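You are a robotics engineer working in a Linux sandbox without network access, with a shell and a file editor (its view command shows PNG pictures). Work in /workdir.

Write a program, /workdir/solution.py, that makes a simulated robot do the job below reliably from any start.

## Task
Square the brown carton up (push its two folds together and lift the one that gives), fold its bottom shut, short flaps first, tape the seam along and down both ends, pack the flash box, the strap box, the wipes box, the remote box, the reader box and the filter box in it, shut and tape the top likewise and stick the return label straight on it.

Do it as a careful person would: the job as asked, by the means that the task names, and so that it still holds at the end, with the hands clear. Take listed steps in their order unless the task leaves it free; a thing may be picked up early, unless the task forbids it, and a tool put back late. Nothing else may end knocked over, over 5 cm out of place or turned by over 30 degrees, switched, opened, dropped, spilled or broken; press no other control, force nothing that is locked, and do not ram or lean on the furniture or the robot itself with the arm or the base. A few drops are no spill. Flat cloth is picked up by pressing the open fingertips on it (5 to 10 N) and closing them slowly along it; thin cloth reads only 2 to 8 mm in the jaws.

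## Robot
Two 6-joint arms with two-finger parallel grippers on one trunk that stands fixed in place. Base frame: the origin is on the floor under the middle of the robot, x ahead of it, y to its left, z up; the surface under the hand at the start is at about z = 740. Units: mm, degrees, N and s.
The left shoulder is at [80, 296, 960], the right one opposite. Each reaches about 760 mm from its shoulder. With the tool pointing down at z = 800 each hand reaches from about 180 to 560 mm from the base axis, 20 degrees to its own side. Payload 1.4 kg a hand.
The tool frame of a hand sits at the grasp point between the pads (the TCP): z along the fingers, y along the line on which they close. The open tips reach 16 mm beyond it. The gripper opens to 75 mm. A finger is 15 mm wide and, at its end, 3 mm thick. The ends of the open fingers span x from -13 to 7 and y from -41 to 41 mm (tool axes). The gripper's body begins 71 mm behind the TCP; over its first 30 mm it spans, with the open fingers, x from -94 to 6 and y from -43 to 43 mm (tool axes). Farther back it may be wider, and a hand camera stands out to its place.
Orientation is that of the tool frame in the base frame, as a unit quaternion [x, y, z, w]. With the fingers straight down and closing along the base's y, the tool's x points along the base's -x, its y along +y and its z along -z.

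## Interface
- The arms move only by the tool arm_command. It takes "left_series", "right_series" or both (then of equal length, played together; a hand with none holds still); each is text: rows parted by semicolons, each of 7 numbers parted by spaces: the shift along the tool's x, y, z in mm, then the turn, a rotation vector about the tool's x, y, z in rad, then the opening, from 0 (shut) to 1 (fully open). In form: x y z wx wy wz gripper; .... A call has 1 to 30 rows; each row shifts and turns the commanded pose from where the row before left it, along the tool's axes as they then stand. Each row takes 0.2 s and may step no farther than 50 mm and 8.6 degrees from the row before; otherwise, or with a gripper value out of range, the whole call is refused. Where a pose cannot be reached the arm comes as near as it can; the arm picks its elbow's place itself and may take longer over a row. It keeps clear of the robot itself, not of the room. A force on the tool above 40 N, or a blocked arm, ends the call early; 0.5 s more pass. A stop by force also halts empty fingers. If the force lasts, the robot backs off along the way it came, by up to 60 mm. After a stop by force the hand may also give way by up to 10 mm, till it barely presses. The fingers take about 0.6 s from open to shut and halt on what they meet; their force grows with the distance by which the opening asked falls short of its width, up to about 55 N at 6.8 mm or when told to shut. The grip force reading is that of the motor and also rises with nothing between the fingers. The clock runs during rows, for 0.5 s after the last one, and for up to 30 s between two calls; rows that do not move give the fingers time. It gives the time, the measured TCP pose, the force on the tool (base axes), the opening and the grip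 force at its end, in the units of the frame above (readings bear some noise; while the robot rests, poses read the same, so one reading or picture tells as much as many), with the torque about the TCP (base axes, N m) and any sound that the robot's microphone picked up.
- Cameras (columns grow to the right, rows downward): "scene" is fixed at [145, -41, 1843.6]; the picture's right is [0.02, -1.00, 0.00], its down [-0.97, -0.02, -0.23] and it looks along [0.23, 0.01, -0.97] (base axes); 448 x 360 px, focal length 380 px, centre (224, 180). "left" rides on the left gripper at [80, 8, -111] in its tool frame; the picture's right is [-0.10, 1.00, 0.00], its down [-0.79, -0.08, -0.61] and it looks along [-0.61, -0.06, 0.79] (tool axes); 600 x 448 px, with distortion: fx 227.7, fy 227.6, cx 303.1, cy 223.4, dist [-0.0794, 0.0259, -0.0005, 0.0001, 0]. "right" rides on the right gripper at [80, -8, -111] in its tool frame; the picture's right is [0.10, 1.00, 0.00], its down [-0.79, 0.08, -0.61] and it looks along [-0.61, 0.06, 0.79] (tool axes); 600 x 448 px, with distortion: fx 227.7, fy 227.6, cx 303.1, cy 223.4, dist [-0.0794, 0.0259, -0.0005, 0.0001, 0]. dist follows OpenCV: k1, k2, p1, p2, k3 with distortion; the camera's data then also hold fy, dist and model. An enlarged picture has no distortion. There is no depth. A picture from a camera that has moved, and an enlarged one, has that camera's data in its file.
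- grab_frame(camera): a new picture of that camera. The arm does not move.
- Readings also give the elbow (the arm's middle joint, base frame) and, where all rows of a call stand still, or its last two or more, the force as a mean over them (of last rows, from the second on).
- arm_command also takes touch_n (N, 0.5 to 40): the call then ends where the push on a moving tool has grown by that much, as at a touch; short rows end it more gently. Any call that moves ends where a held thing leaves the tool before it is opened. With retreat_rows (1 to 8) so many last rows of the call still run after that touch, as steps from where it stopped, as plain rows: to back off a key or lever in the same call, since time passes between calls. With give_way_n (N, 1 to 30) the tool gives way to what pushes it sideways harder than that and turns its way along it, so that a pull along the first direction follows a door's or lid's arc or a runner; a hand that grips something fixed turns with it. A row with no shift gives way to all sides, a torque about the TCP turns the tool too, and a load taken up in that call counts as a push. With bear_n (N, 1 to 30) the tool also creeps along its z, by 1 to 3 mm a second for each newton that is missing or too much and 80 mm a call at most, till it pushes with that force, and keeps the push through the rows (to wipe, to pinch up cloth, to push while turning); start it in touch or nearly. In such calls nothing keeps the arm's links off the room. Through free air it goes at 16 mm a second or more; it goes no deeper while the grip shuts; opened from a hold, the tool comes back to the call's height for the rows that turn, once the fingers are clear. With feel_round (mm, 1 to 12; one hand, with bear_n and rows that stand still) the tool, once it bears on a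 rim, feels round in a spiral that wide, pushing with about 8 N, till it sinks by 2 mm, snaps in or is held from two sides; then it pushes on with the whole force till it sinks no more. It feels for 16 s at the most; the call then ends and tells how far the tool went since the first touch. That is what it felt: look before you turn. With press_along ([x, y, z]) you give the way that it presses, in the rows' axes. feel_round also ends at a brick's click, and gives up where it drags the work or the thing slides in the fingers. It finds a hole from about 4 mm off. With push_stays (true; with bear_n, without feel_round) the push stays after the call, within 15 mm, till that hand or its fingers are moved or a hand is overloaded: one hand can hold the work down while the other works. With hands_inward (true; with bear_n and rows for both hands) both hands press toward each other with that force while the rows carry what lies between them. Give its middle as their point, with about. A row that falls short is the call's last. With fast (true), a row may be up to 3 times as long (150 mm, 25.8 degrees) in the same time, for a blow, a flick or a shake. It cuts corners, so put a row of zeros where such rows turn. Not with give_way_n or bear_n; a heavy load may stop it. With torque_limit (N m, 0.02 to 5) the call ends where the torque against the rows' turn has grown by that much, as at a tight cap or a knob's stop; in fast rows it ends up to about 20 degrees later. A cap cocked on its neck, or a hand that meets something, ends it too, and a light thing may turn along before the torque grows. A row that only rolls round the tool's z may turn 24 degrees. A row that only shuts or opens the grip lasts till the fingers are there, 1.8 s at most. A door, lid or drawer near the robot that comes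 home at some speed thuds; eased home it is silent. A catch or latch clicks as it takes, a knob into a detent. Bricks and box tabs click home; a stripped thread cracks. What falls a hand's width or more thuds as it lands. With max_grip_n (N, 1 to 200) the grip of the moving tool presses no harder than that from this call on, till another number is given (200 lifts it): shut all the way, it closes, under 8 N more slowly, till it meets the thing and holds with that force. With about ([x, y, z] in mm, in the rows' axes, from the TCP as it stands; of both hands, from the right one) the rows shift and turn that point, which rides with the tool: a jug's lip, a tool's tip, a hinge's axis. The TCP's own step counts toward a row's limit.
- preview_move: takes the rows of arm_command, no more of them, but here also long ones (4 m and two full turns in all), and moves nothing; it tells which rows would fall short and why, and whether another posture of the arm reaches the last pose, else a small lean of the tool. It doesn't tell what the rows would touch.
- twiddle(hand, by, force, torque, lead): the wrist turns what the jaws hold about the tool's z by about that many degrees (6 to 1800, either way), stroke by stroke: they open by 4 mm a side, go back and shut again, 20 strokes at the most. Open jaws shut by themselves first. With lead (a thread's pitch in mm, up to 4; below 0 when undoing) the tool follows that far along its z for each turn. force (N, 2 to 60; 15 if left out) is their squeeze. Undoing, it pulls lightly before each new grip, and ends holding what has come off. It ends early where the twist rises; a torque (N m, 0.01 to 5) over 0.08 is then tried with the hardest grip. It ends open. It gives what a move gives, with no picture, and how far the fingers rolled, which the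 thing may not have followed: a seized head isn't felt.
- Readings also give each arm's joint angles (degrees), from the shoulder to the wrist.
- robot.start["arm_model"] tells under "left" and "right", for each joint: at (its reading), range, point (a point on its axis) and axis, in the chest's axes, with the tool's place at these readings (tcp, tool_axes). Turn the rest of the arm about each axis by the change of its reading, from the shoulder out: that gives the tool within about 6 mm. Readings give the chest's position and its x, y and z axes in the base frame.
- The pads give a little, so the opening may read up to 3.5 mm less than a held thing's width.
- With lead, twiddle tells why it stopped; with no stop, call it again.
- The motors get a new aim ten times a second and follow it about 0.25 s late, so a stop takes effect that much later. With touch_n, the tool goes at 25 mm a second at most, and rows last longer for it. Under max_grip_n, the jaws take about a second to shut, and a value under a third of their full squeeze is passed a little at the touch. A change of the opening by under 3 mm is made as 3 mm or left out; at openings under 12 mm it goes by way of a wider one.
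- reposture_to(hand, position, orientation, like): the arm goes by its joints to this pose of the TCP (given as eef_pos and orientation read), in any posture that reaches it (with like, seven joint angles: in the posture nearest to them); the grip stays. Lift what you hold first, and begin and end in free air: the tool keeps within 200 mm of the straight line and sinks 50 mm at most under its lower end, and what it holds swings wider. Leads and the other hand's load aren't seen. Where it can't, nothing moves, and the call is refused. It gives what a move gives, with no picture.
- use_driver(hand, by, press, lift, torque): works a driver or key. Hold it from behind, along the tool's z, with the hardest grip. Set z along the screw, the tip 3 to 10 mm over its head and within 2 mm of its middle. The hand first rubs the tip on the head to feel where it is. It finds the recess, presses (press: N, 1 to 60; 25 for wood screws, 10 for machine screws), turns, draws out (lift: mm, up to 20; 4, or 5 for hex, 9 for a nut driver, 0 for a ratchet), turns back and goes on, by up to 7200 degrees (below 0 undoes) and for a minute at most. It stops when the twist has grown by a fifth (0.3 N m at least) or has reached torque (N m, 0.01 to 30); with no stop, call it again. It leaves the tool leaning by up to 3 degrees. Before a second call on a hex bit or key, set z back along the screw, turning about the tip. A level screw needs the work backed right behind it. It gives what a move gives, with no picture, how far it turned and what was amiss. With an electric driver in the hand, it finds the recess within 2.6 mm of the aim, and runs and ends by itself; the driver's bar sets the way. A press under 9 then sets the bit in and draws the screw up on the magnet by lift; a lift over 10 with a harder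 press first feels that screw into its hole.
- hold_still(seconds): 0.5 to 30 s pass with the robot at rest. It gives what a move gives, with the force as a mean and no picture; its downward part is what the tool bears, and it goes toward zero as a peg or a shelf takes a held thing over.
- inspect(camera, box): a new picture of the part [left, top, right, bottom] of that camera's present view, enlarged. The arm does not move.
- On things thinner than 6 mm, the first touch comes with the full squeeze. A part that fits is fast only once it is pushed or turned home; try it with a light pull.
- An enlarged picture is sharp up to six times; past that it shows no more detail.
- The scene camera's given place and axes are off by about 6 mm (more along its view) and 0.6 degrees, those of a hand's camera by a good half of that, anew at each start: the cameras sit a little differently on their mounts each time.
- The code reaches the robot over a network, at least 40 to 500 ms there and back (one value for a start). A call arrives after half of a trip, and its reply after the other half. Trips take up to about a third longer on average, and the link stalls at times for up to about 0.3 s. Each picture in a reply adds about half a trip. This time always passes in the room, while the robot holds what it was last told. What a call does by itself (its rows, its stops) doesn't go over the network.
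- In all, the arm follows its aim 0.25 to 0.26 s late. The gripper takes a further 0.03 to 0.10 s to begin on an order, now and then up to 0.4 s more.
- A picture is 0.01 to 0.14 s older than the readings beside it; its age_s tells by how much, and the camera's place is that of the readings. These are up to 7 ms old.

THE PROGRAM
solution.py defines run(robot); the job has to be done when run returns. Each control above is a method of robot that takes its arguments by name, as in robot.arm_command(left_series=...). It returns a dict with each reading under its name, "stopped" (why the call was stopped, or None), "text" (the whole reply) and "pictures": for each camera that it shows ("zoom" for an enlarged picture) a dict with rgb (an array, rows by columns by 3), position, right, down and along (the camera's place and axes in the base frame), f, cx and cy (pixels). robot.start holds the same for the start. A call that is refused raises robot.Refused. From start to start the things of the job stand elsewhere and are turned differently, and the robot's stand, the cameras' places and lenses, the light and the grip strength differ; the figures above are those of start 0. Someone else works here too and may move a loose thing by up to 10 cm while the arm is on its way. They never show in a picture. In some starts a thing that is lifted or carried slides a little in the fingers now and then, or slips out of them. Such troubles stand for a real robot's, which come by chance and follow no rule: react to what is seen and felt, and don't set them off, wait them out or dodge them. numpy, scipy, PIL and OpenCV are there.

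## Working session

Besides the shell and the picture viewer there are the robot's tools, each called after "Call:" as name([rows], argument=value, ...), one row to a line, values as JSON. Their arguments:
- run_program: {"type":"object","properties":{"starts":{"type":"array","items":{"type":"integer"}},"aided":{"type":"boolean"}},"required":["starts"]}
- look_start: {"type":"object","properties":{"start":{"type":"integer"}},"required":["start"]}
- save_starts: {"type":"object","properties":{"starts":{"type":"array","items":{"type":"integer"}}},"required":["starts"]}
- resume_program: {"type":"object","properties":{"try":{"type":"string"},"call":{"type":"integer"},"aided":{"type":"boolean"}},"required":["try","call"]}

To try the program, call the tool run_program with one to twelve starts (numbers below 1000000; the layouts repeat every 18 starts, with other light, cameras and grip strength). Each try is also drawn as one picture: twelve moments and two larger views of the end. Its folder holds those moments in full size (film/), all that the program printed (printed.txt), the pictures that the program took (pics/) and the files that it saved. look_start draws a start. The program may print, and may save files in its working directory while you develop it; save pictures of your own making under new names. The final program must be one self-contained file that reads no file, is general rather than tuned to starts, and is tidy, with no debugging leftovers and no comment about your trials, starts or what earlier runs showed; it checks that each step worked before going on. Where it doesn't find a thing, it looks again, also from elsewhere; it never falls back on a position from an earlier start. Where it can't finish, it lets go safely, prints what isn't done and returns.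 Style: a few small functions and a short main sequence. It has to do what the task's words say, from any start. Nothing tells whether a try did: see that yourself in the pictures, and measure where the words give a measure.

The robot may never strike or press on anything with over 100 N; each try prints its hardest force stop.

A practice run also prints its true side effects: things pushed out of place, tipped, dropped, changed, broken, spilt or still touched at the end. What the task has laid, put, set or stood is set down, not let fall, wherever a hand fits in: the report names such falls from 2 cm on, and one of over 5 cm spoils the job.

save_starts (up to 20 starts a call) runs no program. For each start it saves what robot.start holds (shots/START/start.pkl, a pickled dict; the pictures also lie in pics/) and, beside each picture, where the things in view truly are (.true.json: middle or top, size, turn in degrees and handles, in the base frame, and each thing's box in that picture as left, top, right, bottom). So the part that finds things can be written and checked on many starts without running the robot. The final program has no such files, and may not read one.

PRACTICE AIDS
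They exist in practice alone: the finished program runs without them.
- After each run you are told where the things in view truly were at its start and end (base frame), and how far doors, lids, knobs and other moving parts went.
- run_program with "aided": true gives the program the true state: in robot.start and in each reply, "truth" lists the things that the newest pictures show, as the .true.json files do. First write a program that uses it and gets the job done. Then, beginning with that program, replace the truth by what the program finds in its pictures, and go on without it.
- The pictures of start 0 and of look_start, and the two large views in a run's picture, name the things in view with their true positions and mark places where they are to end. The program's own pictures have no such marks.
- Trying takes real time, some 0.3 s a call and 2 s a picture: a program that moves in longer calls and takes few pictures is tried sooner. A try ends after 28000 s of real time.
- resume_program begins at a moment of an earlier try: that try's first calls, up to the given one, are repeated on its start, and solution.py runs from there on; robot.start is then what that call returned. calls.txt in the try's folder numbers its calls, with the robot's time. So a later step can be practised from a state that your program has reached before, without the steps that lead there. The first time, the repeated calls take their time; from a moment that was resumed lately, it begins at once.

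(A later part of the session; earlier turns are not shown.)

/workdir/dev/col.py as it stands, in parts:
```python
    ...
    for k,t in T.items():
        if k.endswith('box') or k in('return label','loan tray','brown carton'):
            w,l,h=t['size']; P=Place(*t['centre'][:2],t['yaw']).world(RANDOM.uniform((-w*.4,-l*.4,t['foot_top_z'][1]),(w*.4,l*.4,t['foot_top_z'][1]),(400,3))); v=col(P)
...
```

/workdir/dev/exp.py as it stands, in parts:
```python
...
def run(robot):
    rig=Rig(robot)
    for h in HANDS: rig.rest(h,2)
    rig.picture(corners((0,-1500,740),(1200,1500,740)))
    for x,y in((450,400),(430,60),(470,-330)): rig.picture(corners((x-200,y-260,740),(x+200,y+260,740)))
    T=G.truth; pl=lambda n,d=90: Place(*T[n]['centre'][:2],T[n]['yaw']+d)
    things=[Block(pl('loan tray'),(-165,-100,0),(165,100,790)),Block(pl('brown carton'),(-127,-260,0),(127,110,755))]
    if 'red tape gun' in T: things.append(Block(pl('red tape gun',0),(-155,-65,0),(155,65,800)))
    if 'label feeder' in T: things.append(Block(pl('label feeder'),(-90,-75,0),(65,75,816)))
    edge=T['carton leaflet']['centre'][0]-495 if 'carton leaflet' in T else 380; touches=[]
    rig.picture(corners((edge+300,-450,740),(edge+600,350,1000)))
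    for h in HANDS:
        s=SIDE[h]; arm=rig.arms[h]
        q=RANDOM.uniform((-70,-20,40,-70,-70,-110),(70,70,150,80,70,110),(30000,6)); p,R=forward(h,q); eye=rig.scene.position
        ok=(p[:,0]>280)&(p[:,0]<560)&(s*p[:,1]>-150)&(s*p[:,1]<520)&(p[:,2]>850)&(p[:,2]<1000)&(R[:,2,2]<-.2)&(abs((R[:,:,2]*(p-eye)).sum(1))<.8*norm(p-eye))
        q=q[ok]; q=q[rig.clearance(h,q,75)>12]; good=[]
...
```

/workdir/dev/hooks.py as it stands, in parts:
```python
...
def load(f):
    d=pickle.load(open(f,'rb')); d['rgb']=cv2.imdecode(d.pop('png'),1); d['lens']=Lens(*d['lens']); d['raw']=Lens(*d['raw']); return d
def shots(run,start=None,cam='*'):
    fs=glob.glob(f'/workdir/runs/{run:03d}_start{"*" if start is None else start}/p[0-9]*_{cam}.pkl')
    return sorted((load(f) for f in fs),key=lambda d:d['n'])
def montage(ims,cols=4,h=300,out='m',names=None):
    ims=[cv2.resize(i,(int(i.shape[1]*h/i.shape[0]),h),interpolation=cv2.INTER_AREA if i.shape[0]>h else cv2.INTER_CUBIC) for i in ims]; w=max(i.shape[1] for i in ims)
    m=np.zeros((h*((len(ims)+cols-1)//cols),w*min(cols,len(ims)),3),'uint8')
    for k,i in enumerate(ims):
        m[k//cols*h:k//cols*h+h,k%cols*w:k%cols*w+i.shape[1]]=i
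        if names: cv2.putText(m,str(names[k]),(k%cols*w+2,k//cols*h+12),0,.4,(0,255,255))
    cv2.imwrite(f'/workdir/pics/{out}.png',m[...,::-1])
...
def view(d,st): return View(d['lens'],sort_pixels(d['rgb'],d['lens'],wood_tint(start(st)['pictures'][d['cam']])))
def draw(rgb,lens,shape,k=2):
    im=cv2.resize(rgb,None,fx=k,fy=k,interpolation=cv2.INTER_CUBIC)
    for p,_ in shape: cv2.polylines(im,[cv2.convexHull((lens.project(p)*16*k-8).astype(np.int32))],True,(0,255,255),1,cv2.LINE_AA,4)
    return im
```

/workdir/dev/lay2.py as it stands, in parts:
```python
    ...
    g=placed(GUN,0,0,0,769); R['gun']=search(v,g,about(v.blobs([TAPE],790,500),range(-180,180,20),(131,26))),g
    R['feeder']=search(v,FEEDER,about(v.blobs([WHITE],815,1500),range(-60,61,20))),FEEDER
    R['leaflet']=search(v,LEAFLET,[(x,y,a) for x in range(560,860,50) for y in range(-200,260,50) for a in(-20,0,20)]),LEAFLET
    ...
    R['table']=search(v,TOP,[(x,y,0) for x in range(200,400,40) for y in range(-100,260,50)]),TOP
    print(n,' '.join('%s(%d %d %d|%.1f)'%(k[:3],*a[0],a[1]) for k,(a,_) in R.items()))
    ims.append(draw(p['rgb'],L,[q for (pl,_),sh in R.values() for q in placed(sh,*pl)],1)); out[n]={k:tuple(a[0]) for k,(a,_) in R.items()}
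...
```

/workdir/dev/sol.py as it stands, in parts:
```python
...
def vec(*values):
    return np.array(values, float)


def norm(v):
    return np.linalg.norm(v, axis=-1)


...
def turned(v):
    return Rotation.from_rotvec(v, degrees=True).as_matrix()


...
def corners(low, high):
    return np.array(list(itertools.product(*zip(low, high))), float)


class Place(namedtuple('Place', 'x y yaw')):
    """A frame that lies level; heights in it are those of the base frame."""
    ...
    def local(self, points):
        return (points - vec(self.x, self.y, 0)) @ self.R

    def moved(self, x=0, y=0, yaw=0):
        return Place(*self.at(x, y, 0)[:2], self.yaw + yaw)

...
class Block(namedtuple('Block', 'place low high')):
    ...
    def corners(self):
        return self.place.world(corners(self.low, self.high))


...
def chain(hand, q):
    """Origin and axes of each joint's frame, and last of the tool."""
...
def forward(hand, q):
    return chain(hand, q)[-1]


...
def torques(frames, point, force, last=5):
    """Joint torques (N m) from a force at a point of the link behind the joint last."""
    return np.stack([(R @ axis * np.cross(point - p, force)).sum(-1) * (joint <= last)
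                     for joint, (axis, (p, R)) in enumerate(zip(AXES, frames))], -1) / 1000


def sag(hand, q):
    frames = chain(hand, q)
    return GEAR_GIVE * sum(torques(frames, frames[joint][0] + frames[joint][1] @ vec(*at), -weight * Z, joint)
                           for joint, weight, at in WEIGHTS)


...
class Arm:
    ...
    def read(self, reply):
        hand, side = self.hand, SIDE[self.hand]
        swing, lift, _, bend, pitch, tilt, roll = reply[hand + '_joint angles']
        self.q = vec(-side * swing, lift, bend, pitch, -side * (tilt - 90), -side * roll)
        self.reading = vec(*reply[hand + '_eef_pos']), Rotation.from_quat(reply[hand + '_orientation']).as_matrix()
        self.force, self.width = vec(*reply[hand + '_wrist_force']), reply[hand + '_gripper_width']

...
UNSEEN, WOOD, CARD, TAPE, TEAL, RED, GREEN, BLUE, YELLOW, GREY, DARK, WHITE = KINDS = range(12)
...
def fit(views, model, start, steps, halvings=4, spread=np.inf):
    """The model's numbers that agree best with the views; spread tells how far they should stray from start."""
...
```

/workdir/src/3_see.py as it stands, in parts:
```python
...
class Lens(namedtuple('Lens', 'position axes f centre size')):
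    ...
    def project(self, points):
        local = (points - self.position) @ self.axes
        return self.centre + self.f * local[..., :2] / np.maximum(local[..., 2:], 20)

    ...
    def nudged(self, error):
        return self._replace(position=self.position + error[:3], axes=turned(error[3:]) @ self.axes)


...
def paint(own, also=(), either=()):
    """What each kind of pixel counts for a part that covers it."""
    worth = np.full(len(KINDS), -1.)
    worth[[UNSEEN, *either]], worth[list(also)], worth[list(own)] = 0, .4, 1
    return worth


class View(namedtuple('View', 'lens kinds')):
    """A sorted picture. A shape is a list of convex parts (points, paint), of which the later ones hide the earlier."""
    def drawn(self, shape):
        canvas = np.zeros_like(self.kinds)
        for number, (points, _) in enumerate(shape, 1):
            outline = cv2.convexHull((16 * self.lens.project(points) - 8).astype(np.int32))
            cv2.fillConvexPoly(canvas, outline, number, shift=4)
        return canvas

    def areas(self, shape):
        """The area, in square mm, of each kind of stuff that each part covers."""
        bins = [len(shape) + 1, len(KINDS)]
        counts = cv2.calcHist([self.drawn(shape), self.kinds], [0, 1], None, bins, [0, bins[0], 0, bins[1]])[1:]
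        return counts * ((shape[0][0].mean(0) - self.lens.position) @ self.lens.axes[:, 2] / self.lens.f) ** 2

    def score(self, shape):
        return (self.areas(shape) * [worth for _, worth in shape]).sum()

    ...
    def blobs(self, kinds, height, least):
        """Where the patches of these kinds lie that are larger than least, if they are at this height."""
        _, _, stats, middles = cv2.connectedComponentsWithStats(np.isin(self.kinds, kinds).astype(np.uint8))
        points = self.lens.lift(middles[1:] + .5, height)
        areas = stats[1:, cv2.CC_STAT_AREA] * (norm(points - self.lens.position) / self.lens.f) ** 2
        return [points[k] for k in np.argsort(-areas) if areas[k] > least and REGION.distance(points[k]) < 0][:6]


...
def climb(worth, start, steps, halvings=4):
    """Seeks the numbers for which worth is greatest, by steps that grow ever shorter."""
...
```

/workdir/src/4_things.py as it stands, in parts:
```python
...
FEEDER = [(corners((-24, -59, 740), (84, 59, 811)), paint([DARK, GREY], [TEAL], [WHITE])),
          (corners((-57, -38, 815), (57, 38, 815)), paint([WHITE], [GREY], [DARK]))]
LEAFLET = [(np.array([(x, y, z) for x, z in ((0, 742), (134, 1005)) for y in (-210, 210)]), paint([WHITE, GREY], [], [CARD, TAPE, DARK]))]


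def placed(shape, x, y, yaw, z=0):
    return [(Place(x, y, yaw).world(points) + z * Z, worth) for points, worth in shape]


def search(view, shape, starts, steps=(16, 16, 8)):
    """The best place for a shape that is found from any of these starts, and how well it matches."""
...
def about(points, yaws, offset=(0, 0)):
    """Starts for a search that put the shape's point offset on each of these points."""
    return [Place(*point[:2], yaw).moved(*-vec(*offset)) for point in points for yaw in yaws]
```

View /workdir/pics/m.png

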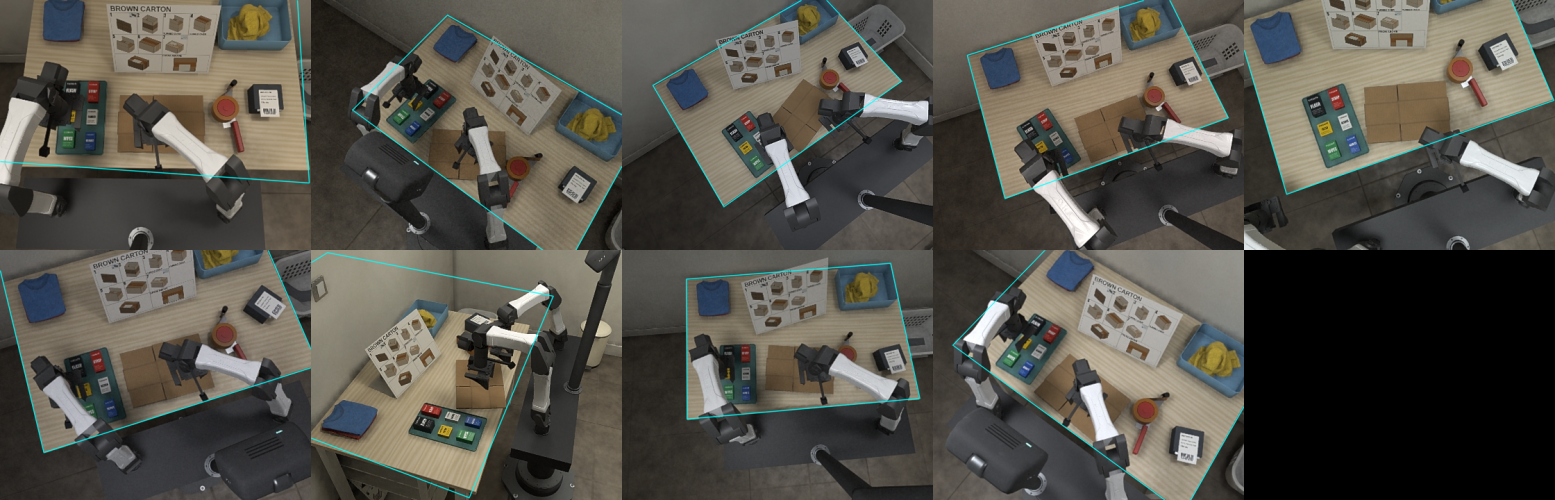

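```bash
cd /workdir; python3 - <<'E'
s=open('/workdir/src/4_things.py').read()
s=s.replace('''

def placed(''','''TOP = [(corners((0, -620, TABLE), (820, 620, TABLE)), paint([WOOD], [CARD, TAPE, TEAL, RED, GREEN, BLUE, YELLOW], [WHITE]))]


def placed(''',1)
s=s.replace("paint([WHITE, GREY], [], [CARD, TAPE, DARK]))]","paint([WHITE, CARD, TAPE], [GREY], [DARK])),\n           (corners((-40, -210, TABLE), (-2, 210, TABLE)), 3 * paint([], [], set(KINDS) - {WHITE}))]")
open('/workdir/src/4_things.py','w').write(s)
s=open('/workdir/dev/lay2.py').read()
a=s.index("    R['feeder']"); b=s.index("    print(n,")
s=s[:a]+'''    R['table']=search(v,TOP,[(x,y,0) for x in(200,300) for y in(0,150)],(32,32,1)),TOP; T=R['table'][0][0]
    R['feeder']=search(v,FEEDER,about([b for b in v.blobs([WHITE],815,1500) if -600<T.local(b)[1]<-250],range(-60,61,20)) or [(500,-500,0)]),FEEDER
    R['leaflet']=search(v,LEAFLET,[T.moved(x,y,a) for x in (400,440,480) for y in range(-100,101,50) for a in(-20,0,20)]),LEAFLET
'''+s[b:]
open('/workdir/dev/lay2.py','w').write(s)
E
tools/build; cd dev;  python3 lay2.py $(seq 18 35) | tr -d '|' | sed 's/-\?0\.[0-9])/)/g;s/1\.0)/)/g'; python3 lay2.py 0 1 20 3 22 5 6 25 8 9 10 11 12 13 14 15 16 17 > /tmp/o; python3 lay2.py $(seq 36 55) >/dev/null
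```

```text
18 tra(429 260 0) fla(405 -8 0) gun(343 -402 10) tab(214 -82 0) fee(481 -526 0) lea(643 -80 0)
19 tra(391 368 -4) fla(295 95 36) gun(282 -234 4) tab(180 24 0) fee(476 -457 -3) lea(634 55 -9)
20 tra(413 304 1) fla(436 57 -22) gun(327 -343 13) tab(228 -32 0) fee(507 -495 -8) lea(668 22 -13)
21 tra(555 444 6) fla(509 213 0) gun(448 -180 10) tab(317 138 0) fee(585 -303 0) lea(747 137 0)
22 tra(491 306 3) fla(442 51 17) gun(416 -303 5) tab(300 -4 0) fee(550 -465 -9) lea(761 23 -20)
23 tra(384 325 0) fla(313 79 20) gun(302 -331 15) tab(170 -24 0) fee(440 -470 -14) lea(612 2 -9)
24 tra(507 239 -4) fla(436 -20 -9) gun(407 -369 0) tab(270 -65 0) fee(556 -545 -4) lea(764 -2 -6)
25 tra(457 429 13) fla(415 149 1) gun(381 -231 13) tab(265 96 0) fee(545 -394 0) lea(760 105 1)
26 tra(481 373 -2) fla(400 109 -8) gun(398 -105 -68) tab(253 38 -1) fee(477 -454 -2) lea(709 44 3)
27 tra(561 314 2) fla(532 69 -16) gun(478 -321 6) tab(346 -13 -1) fee(592 -472 6) lea(830 12 -19)
28 tra(457 467 0) fla(393 165 19) gun(407 -207 24) tab(240 31 0) fee(562 -364 -26) lea(731 140 -10)
29 tra(528 469 0) fla(516 220 22) gun(425 -146 6) tab(312 129 0) fee(626 -320 2) lea(794 176 -10)
30 tra(479 328 0) fla(394 77 19) gun(554 -302 108) tab(256 -4 0) fee(560 -519 8) lea(746 49 -12)
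31 tra(425 394 0) fla(407 142 -2) gun(344 -263 8) tab(223 47 0) fee(525 -448 33) lea(699 35 0)
32 tra(524 323 0) fla(529 65 -3) gun(407 -319 10) tab(308 -14 0) fee(615 -481 7) lea(758 -36 9)
33 tra(377 377 -2) fla(390 109 -8) gun(435 -76 -108) tab(162 34 0) fee(356 -444 9) lea(646 55 13)
34 tra(472 315 4) fla(512 43 -1) gun(407 -334 4) tab(279 -24 0) fee(545 -488 18) lea(713 -29 7)
35 tra(426 415 4) fla(374 149 -3) gun(345 -245 11) tab(215 74 0) fee(426 -422 23) lea(663 87 7)
```

View /workdir/pics/m.png

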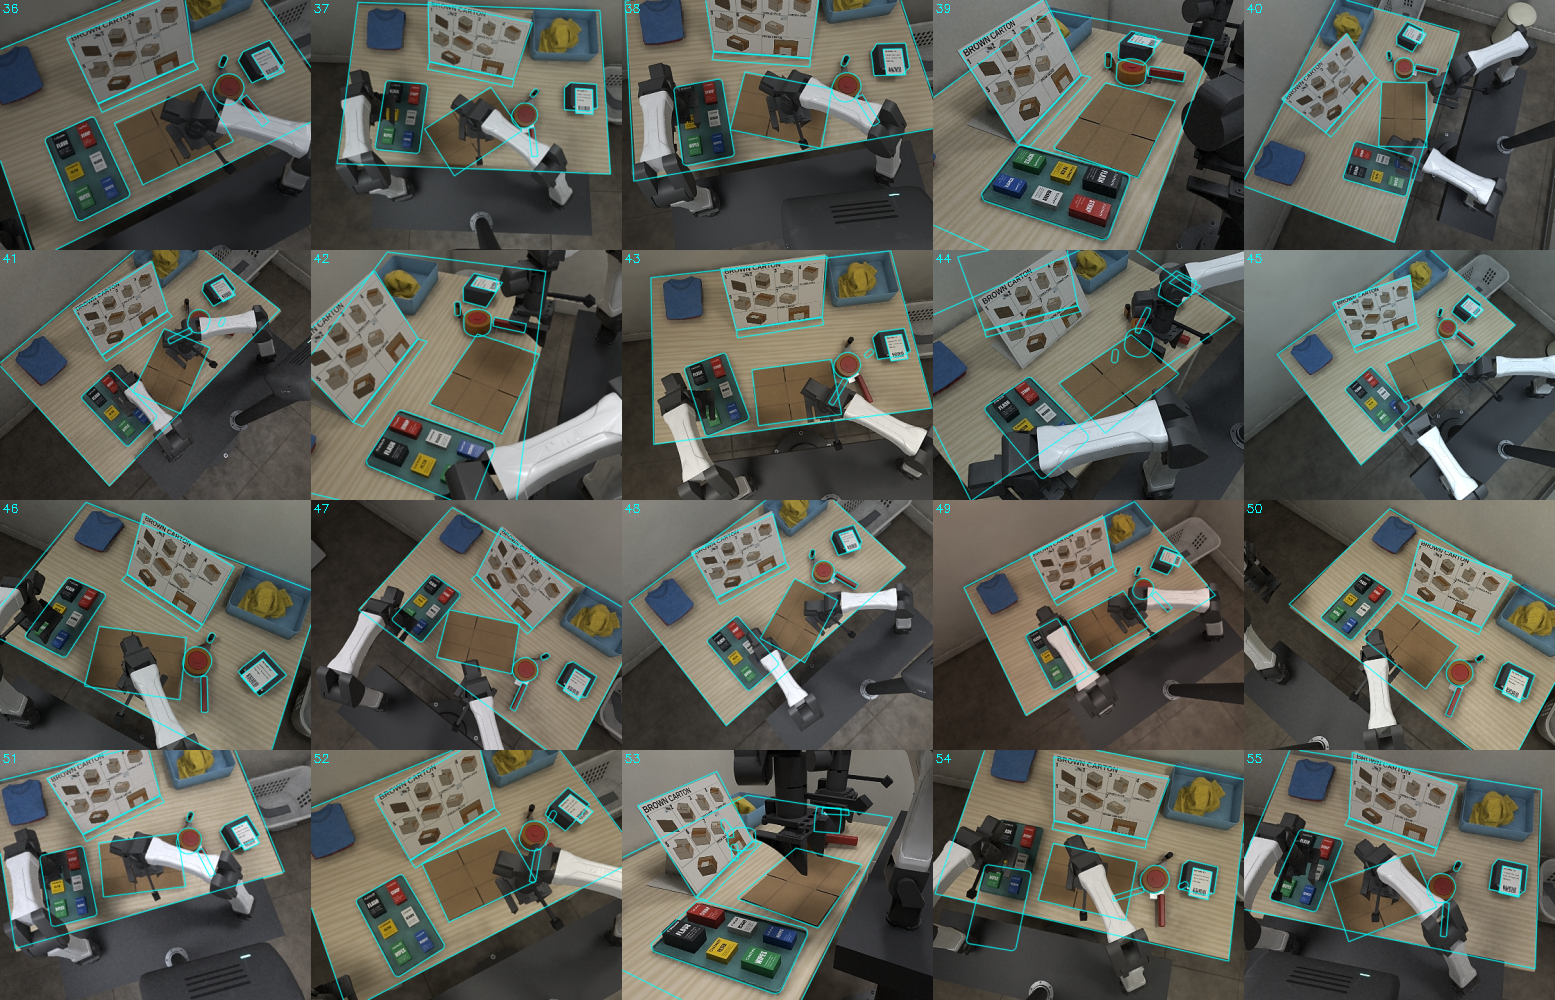

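```bash
cd /workdir/dev; cat > fc.py <<'E'
from hooks import *
np.set_printoptions(precision=2)
FP=vec(-4,3,3, -13,6,5, -58,6,18)   # sections at z 16, 8, -30: x0,x1,thickness
ZS=(16,8,-30)
def fingers(w,P=FP):
    one=np.array([(x,w/2+y,z) for (a,b,t),z in zip(P.reshape(3,3),ZS) for x in(a,b) for y in(0,t)])
    halo=corners((-32,w/2-12,-2),(16,w/2+18,28)); m=vec(1,-1,1)
    return [(halo,HALO),(halo*m,HALO),(one,FIN),(one*m,FIN)]
FIN=paint([DARK,GREY],[],[WHITE]); HALO=paint([],[],set(KINDS)-{DARK,GREY})
def posed(shape,p,R): return [(p+q@R.T,w) for q,w in shape]
def spot(v,p,R,w,P=FP,grid=True):
    sh=fingers(w,P); A=v.lens.axes
    model=lambda a,b,c,d,e,f: posed(sh,p+A@vec(a,b,c),turned(A@vec(d,e,f))@R)
    x=np.zeros(6)
    if grid: x[:2]=max(itertools.product(range(-40,41,8),repeat=2),key=lambda s:v.score(model(*s,0,0,0,0))-.02*(s[0]**2+s[1]**2))
    x=fit([v],model,x,(4,4,8,2,2,2),5,vec(99,99,40,12,12,12))
    tips=p+A@x[:3]+vec((0,w/2+1,12),(0,-w/2-1,12))@(turned(A@x[3:])@R).T
    m=model(*x); ar=v.areas(m); bad=(ar[:2,[DARK,GREY]].sum()+ar[2:].sum()-ar[2:,[DARK,GREY]].sum())
    return v.lens.project(tips),bad,m,x
def data(run,st):
    out=[]
    for d in shots(run,st,'scene'):
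        if 'run' not in d['where'] and 'cal' not in d['where']: continue
        for h,a in d['arms'].items():
            p,R=forward(h,a['joints'])
            if a['width']>70 and norm(d['lens'].project(p)-(224,180))<150 and d['lens'].f>1500: out.append(dict(d,h=h,q=a['q'],w=a['width'],v=view(d,st)))
    return out
if __name__=='__main__':
    ims=[]
    for st in(0,2):
        D=data(90,st); print(len(D))
        for d in D:
            u,bad,m,x=spot(d['v'],*forward(d['h'],d['q']+sag(d['h'],d['q'])),d['w']); d['u']=u; d['bad']=bad
            ims.append(draw(d['rgb'],d['v'].lens,m[2:],1))
        print([int(d['bad']) for d in D])
    montage(ims[::2],7,190)
E
time python3 fc.py
```

```text
0
[]
0
[]Traceback (most recent call last):
  File "/workdir/dev/fc.py", line 36, in <module>
    montage(ims[::2],7,190)
    ~~~~~~~^^^^^^^^^^^^^^^^
  File "/workdir/dev/hooks.py", line 47, in montage
    ims=[cv2.resize(i,(int(i.shape[1]*h/i.shape[0]),h),interpolation=cv2.INTER_AREA if i.shape[0]>h else cv2.INTER_CUBIC) for i in ims]; w=max(i.shape[1] for i in ims)
                                                                                                                                           ~~~^^^^^^^^^^^^^^^^^^^^^^^^^
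ValueError: max() iterable argument is empty

real	0m0.599s
user	0m0.728s
sys	0m0.056s
```

View /workdir/pics/m.png

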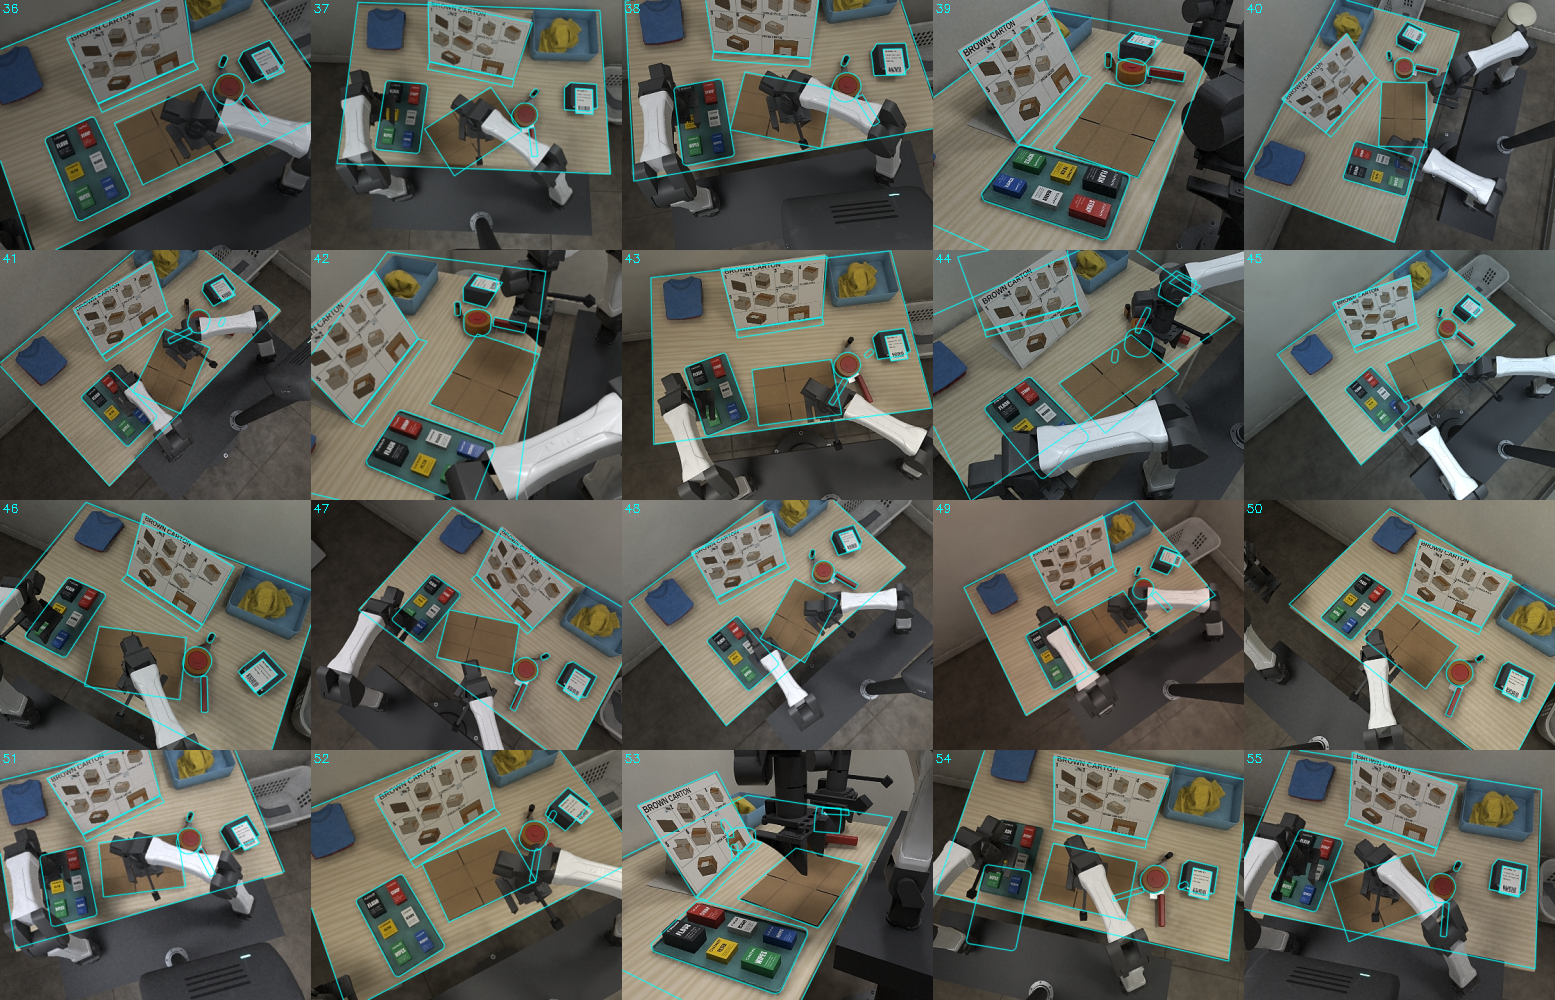

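```bash
cd /workdir/dev; sed -i "/'run' not in d/d; s/d\['lens'\].f>1500/d['lens'].f>1000/" fc.py; time python3 fc.py
```

```text
28
[399, 275, 774, 1144, 284, 268, 353, 334, 962, 879, 610, 259, 211, 293, 802, 217, 288, 454, 870, 851, 502, 269, 234, 199, 496, 270, 1169, 586]
28
[387, 323, 306, 367, 256, 221, 300, 264, 735, 466, 343, 388, 508, 346, 361, 1365, 1022, 1673, 524, 446, 265, 420, 1171, 235, 425, 853, 1387, 267]
real	0m10.773s
user	0m10.526s
sys	0m0.418s
```

View /workdir/pics/m.png

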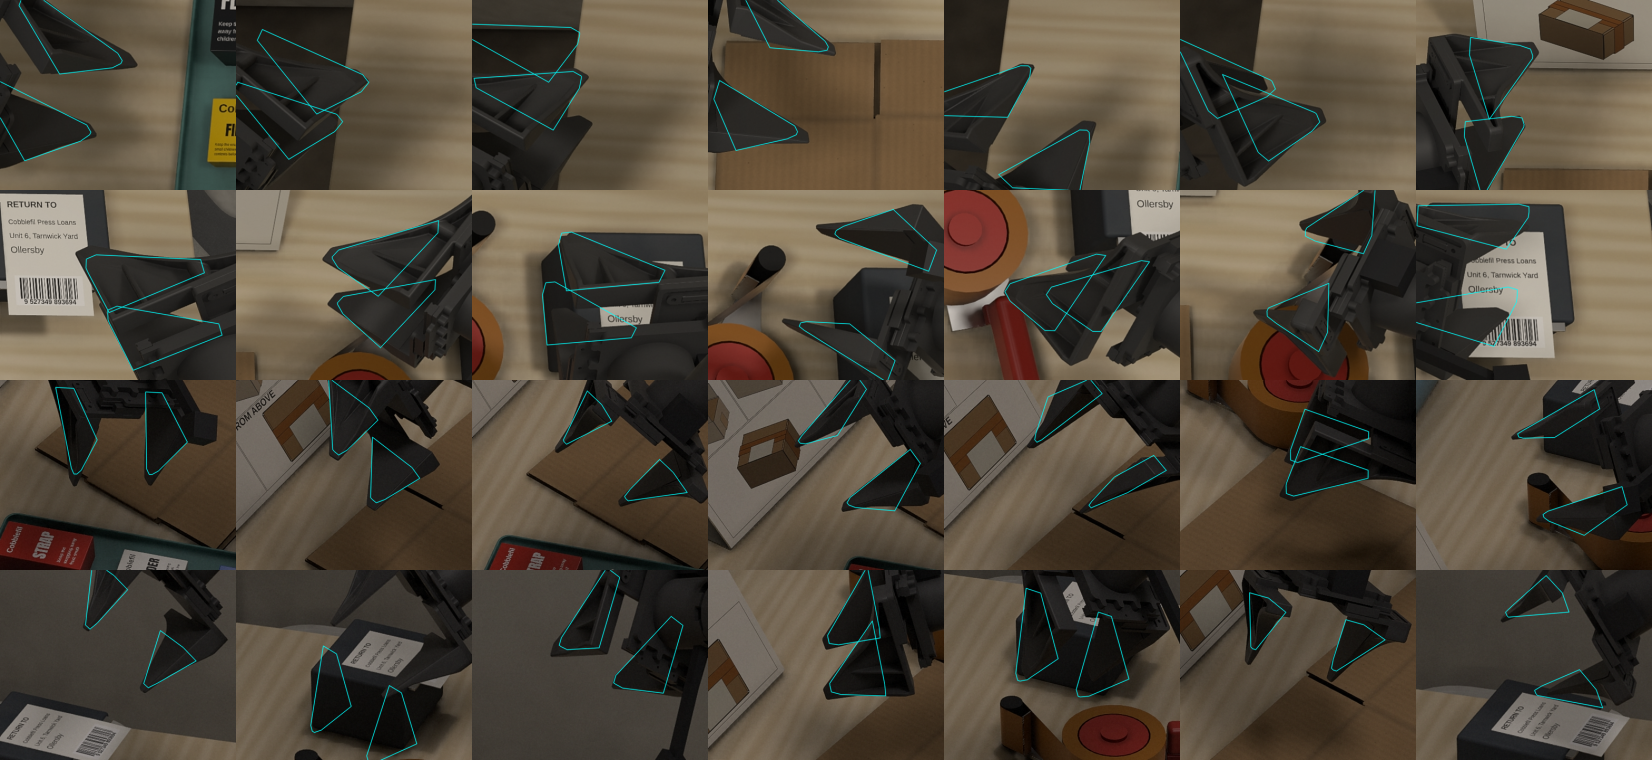

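```bash
cd /workdir/dev; cat > t.py <<'E'
import fc
from fc import *
fc.ZS=(16,5,-25)
D=data(90,0)+data(90,2)
good=[0,6,8,12,16,20,24,28,32,34,36,40,42,52,54,1,5,7,11,13,17,21,23,25,29,31,33,35,37,39,41,47,49,55]
P=vec(-1,4,3,-9,6,4,-35,6,13)
for it in range(6):
    G_=[]
    for i in good:
        d=D[i]; p,R=d.get('pose') or forward(d['h'],d['q']+sag(d['h'],d['q'])); u,bad,m,x=spot(d['v'],p,R,d['w'],P,it==0); A=d['v'].lens.axes
        d['pose']=(p+A@x[:3],turned(A@x[3:])@R); d['bad']=bad; d['m']=m
    G_=sorted((D[i] for i in good),key=lambda d:d['bad'])[:20]
    def worth(P):
        s=0
        for d in G_:
            sh=posed(fingers(d['w'],P),*d['pose']); v=d['v']
            if it>=0 and 'win' not in d or d.get('it')!=it:
                k=v.kinds.copy(); k[v.drawn(posed([(corners((-45,sg*d['w']/2-18,-8),(25,sg*d['w']/2+18,30)),0) for sg in(1,-1)],*d['pose']))==0]=UNSEEN; d['win']=View(v.lens,k); d['it']=it
            s+=d['win'].score(sh[2:])
        return s
    P=climb(worth,P,[1.5]*9,3); print(P,[int(d['bad']) for d in G_])
montage([draw(d['rgb'],d['v'].lens,d['m'][2:],1) for d in G_[:12]],4,300)
E
time python3 t.py
```

```text
[ -2.5    6.06   3.   -11.62 -11.62   0.06 -35.     6.    13.19] [84, 89, 89, 94, 95, 95, 96, 102, 103, 108, 109, 113, 114, 120, 124, 131, 140, 147, 157, 164]
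[ -2.31   6.44   3.19 -12.   -12.     0.06 -36.31   5.81  13.19] [60, 61, 68, 71, 77, 77, 79, 79, 80, 83, 83, 85, 88, 99, 99, 104, 110, 120, 125, 149]
[ -2.31   7.     3.19 -12.38 -12.38   0.06 -37.62   5.81  13.19] [49, 57, 57, 61, 63, 70, 74, 75, 75, 76, 78, 78, 80, 83, 87, 92, 127, 129, 141, 142]
[ -2.31   7.     3.19 -12.38 -12.38   0.06 -38.38   5.81  13.19] [32, 45, 47, 55, 63, 67, 69, 71, 75, 75, 76, 77, 80, 84, 84, 91, 130, 131, 138, 155]
[ -2.31   7.     3.19 -12.38 -12.38   0.06 -38.38   5.81  13.19] [33, 47, 57, 57, 60, 62, 68, 70, 73, 77, 77, 78, 79, 87, 93, 97, 130, 139, 144, 156]
[ -2.31   7.     3.19 -12.38 -12.38   0.06 -38.38   5.81  13.19] [33, 47, 57, 57, 60, 62, 68, 70, 73, 77, 77, 78, 79, 87, 93, 97, 130, 139, 144, 156]
real	0m18.404s
user	0m18.092s
sys	0m0.422s
```

View /workdir/pics/m.png

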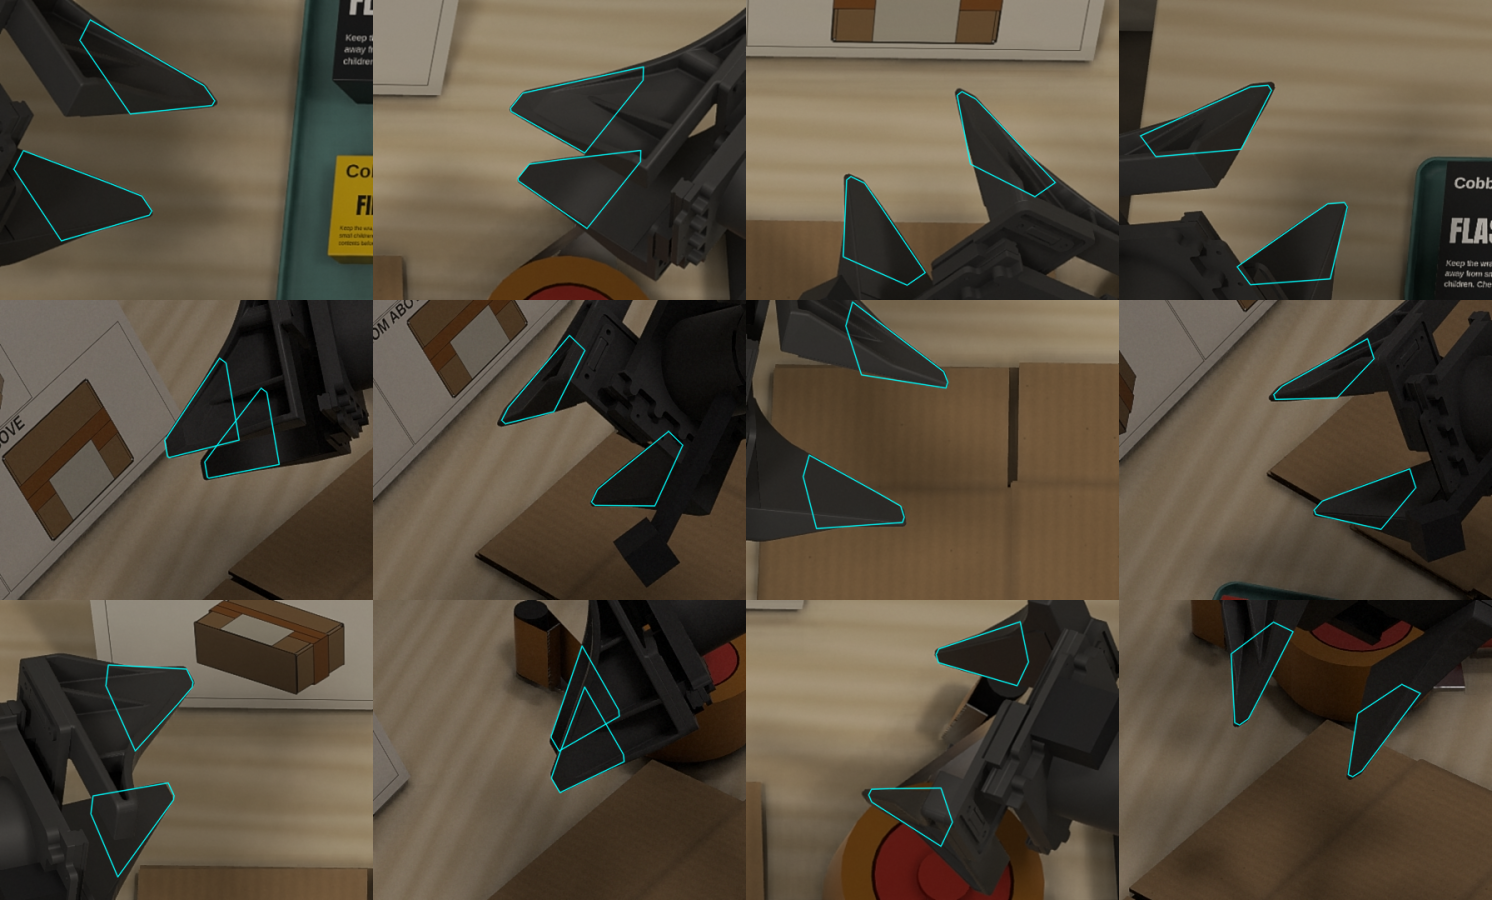

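```bash
cd /workdir/dev; sed -i 's/^FP=.*/FP=vec(0,6,2.5, -4.5,7,3.8, -38.4,6,13.2)/; s/^ZS=.*/ZS=(16.5,13.5,-25)/' fc.py; cat > fc2.py <<'E'
from fc import *
def solve(D,T,gear=None):
    def poses(x,h,q): 
        s=sag(h,q)
        return forward(h,q+x[6:18].reshape(2,6)[HANDS.index(h)]+s+(0 if gear is None else s*x[18:24]))
    def res(x,split=False):
        r=[]
        for d in D:
            p,R=poses(x,d['h'],d['q']); L=d['raw'].nudged(x[:6]); tips=p+vec((0,d['w']/2+1,12),(0,-d['w']/2-1,12))@R.T
            r.append(((L.project(tips)-d['u'])*norm(p-L.position)/L.f).ravel())
        t=[]
        for h,q,F in T:
            p,R=poses(x,h,q+GEAR_GIVE*torques(chain(h,q),forward(h,q)[0],Z*6)); t.append((p+vec((0,0,16.5),(6,0,16.5))@R.T)[:,2].min()-740)
        if split: return np.array(r),np.array(t)
        return np.r_[np.ravel(r),t,x/np.r_[5,5,8,.5,.5,.5,[1,1,1,2.5,2.5,2.5]*2,[1]*6]]
    o=least_squares(res,np.zeros(24),loss='soft_l1',f_scale=1.); return o.x,res(o.x,1),poses
if __name__=='__main__':
  for st in(0,2):
    D=data(90,st); T=pickle.load(open(f'/workdir/runs/090_start{st}/touches.pk','rb')); x=np.zeros(24); poses=lambda x,h,q: forward(h,q+sag(h,q))
    T=[t for t in T if forward(*t[:2])[0][2]<775]
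    for it in range(3):
        for d in D:
            v=View(d['raw'].nudged(x[:6]),d['v'].kinds); d['u'],d['bad'],m,_=spot(v,*poses(x,d['h'],d['q']),d['w'],grid=it==0)
        G_=[d for d in D if d['bad']<170]; x,(r,t),poses=solve(G_,T)
    print(len(G_),x[:6],x[6:12],x[12:18],'rms',np.sqrt((r**2).mean()),'touch',t); print(np.c_[r,[d['bad'] for d in G_]].round(1).tolist())
    x2,(r,t),_=solve(G_,T,1); print('gear',x2[18:],np.sqrt((r**2).mean()),t)
    pickle.dump(x,open(f'x{st}.pk','wb'))
    S=shots(90,st,'scene'); Tr=S[0]['truth']; Tr={**S[-1]['truth'],**Tr}
    for i,name,sh,off in((1,'loan tray',TRAY,90),(2,'brown carton',FLAT,90),(3,'return label',FEEDER,90),(3,'red tape gun',placed(GUN,0,0,0,769),0)):
        v=view(S[i],st); v=View(S[i]['raw'].nudged(x[:6]),v.kinds); t=Tr[name]; P=Place(*(t['handles'][0] if off==0 else t['centre'])[:2],t['yaw']+off)
        print(name,vec(*search(v,sh,[P])[0])-P)
E
time python3 fc2.py
```

```text
12 [-1.46 -2.29 11.87 -0.25  0.39 -1.42] [-0.22  0.1  -0.96 -1.65  1.48  2.64] [-0.3   0.23 -0.55 -1.08  1.48 -3.85] rms 1.4575601112172647 touch [ 0.4   1.1  -0.97 -1.58  0.4  -0.23]
[[0.3, 0.8, -1.0, 0.6, 60.8], [-0.3, -1.4, -0.5, -0.6, 153.3], [3.1, 3.7, -0.1, 2.2, 157.1], [1.2, 0.1, 1.9, -0.6, 73.8], [0.4, 1.1, 3.8, 2.5, 91.6], [-1.1, -2.7, -1.1, -0.9, 87.9], [-1.6, -1.6, -0.1, -0.8, 73.0], [-1.1, 0.1, -0.1, 2.1, 162.8], [1.2, -0.1, 1.3, 0.2, 72.3], [0.4, 1.1, -0.2, 0.3, 146.2], [-1.7, -2.4, -0.0, -0.6, 99.1], [-2.3, -0.6, 1.0, 0.2, 101.9]]
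gear [-0.    0.85 -0.    0.46  0.67  0.  ] 1.417934042575597 [ 0.33  0.86 -0.62 -1.54  0.53 -0.39]
loan tray [11.   -0.5  -0.75]
brown carton [ 7.  -5.5 -0.5]
return label [ 0. -8. -1.]
red tape gun [ 2.   -5.   -0.75]
14 [ 0.93  1.95 -1.76 -0.33  0.64  0.38] [ 1.18 -0.74  1.1  -2.36  0.75  2.44] [ 0.24 -0.13 -0.73 -1.48 -2.91 -1.47] rms 1.6110584203591884 touch [ 0.28 -0.9   0.12  0.23 -1.85  1.73]
[[1.6, 3.4, 1.2, 1.6, 145.6], [3.0, -0.4, 3.1, 0.0, 72.0], [0.8, -2.0, -0.0, 3.1, 107.8], [-0.9, -1.0, -2.0, 1.4, 55.2], [-1.4, -0.5, -0.8, -1.5, 87.5], [0.9, 0.8, -0.3, 1.4, 92.4], [-1.0, 0.3, -1.6, 0.4, 117.6], [-3.9, 0.0, 0.1, -3.0, 153.8], [0.3, -1.9, 1.3, -2.0, 112.5], [-0.8, -0.2, 0.8, -0.0, 73.7], [2.8, 0.8, 2.9, 1.6, 27.5], [0.4, -0.8, -2.3, 0.3, 140.0], [-0.2, -1.7, -2.9, -0.5, 94.8], [-0.1, 1.5, -0.3, -0.0, 121.1]]
gear [0.   0.76 0.   2.55 0.17 0.  ] 1.4678816018448433 [ 0.22 -0.71  0.25  0.16 -1.95  1.42]
loan tray [ 2.5 11.5  1. ]
brown carton [ 5.5 12.   1. ]
return label [13.5  15.    1.75]
red tape gun [11.  13.5  0.5]
real	1m7.897s
user	1m7.262s
sys	0m0.429s
```

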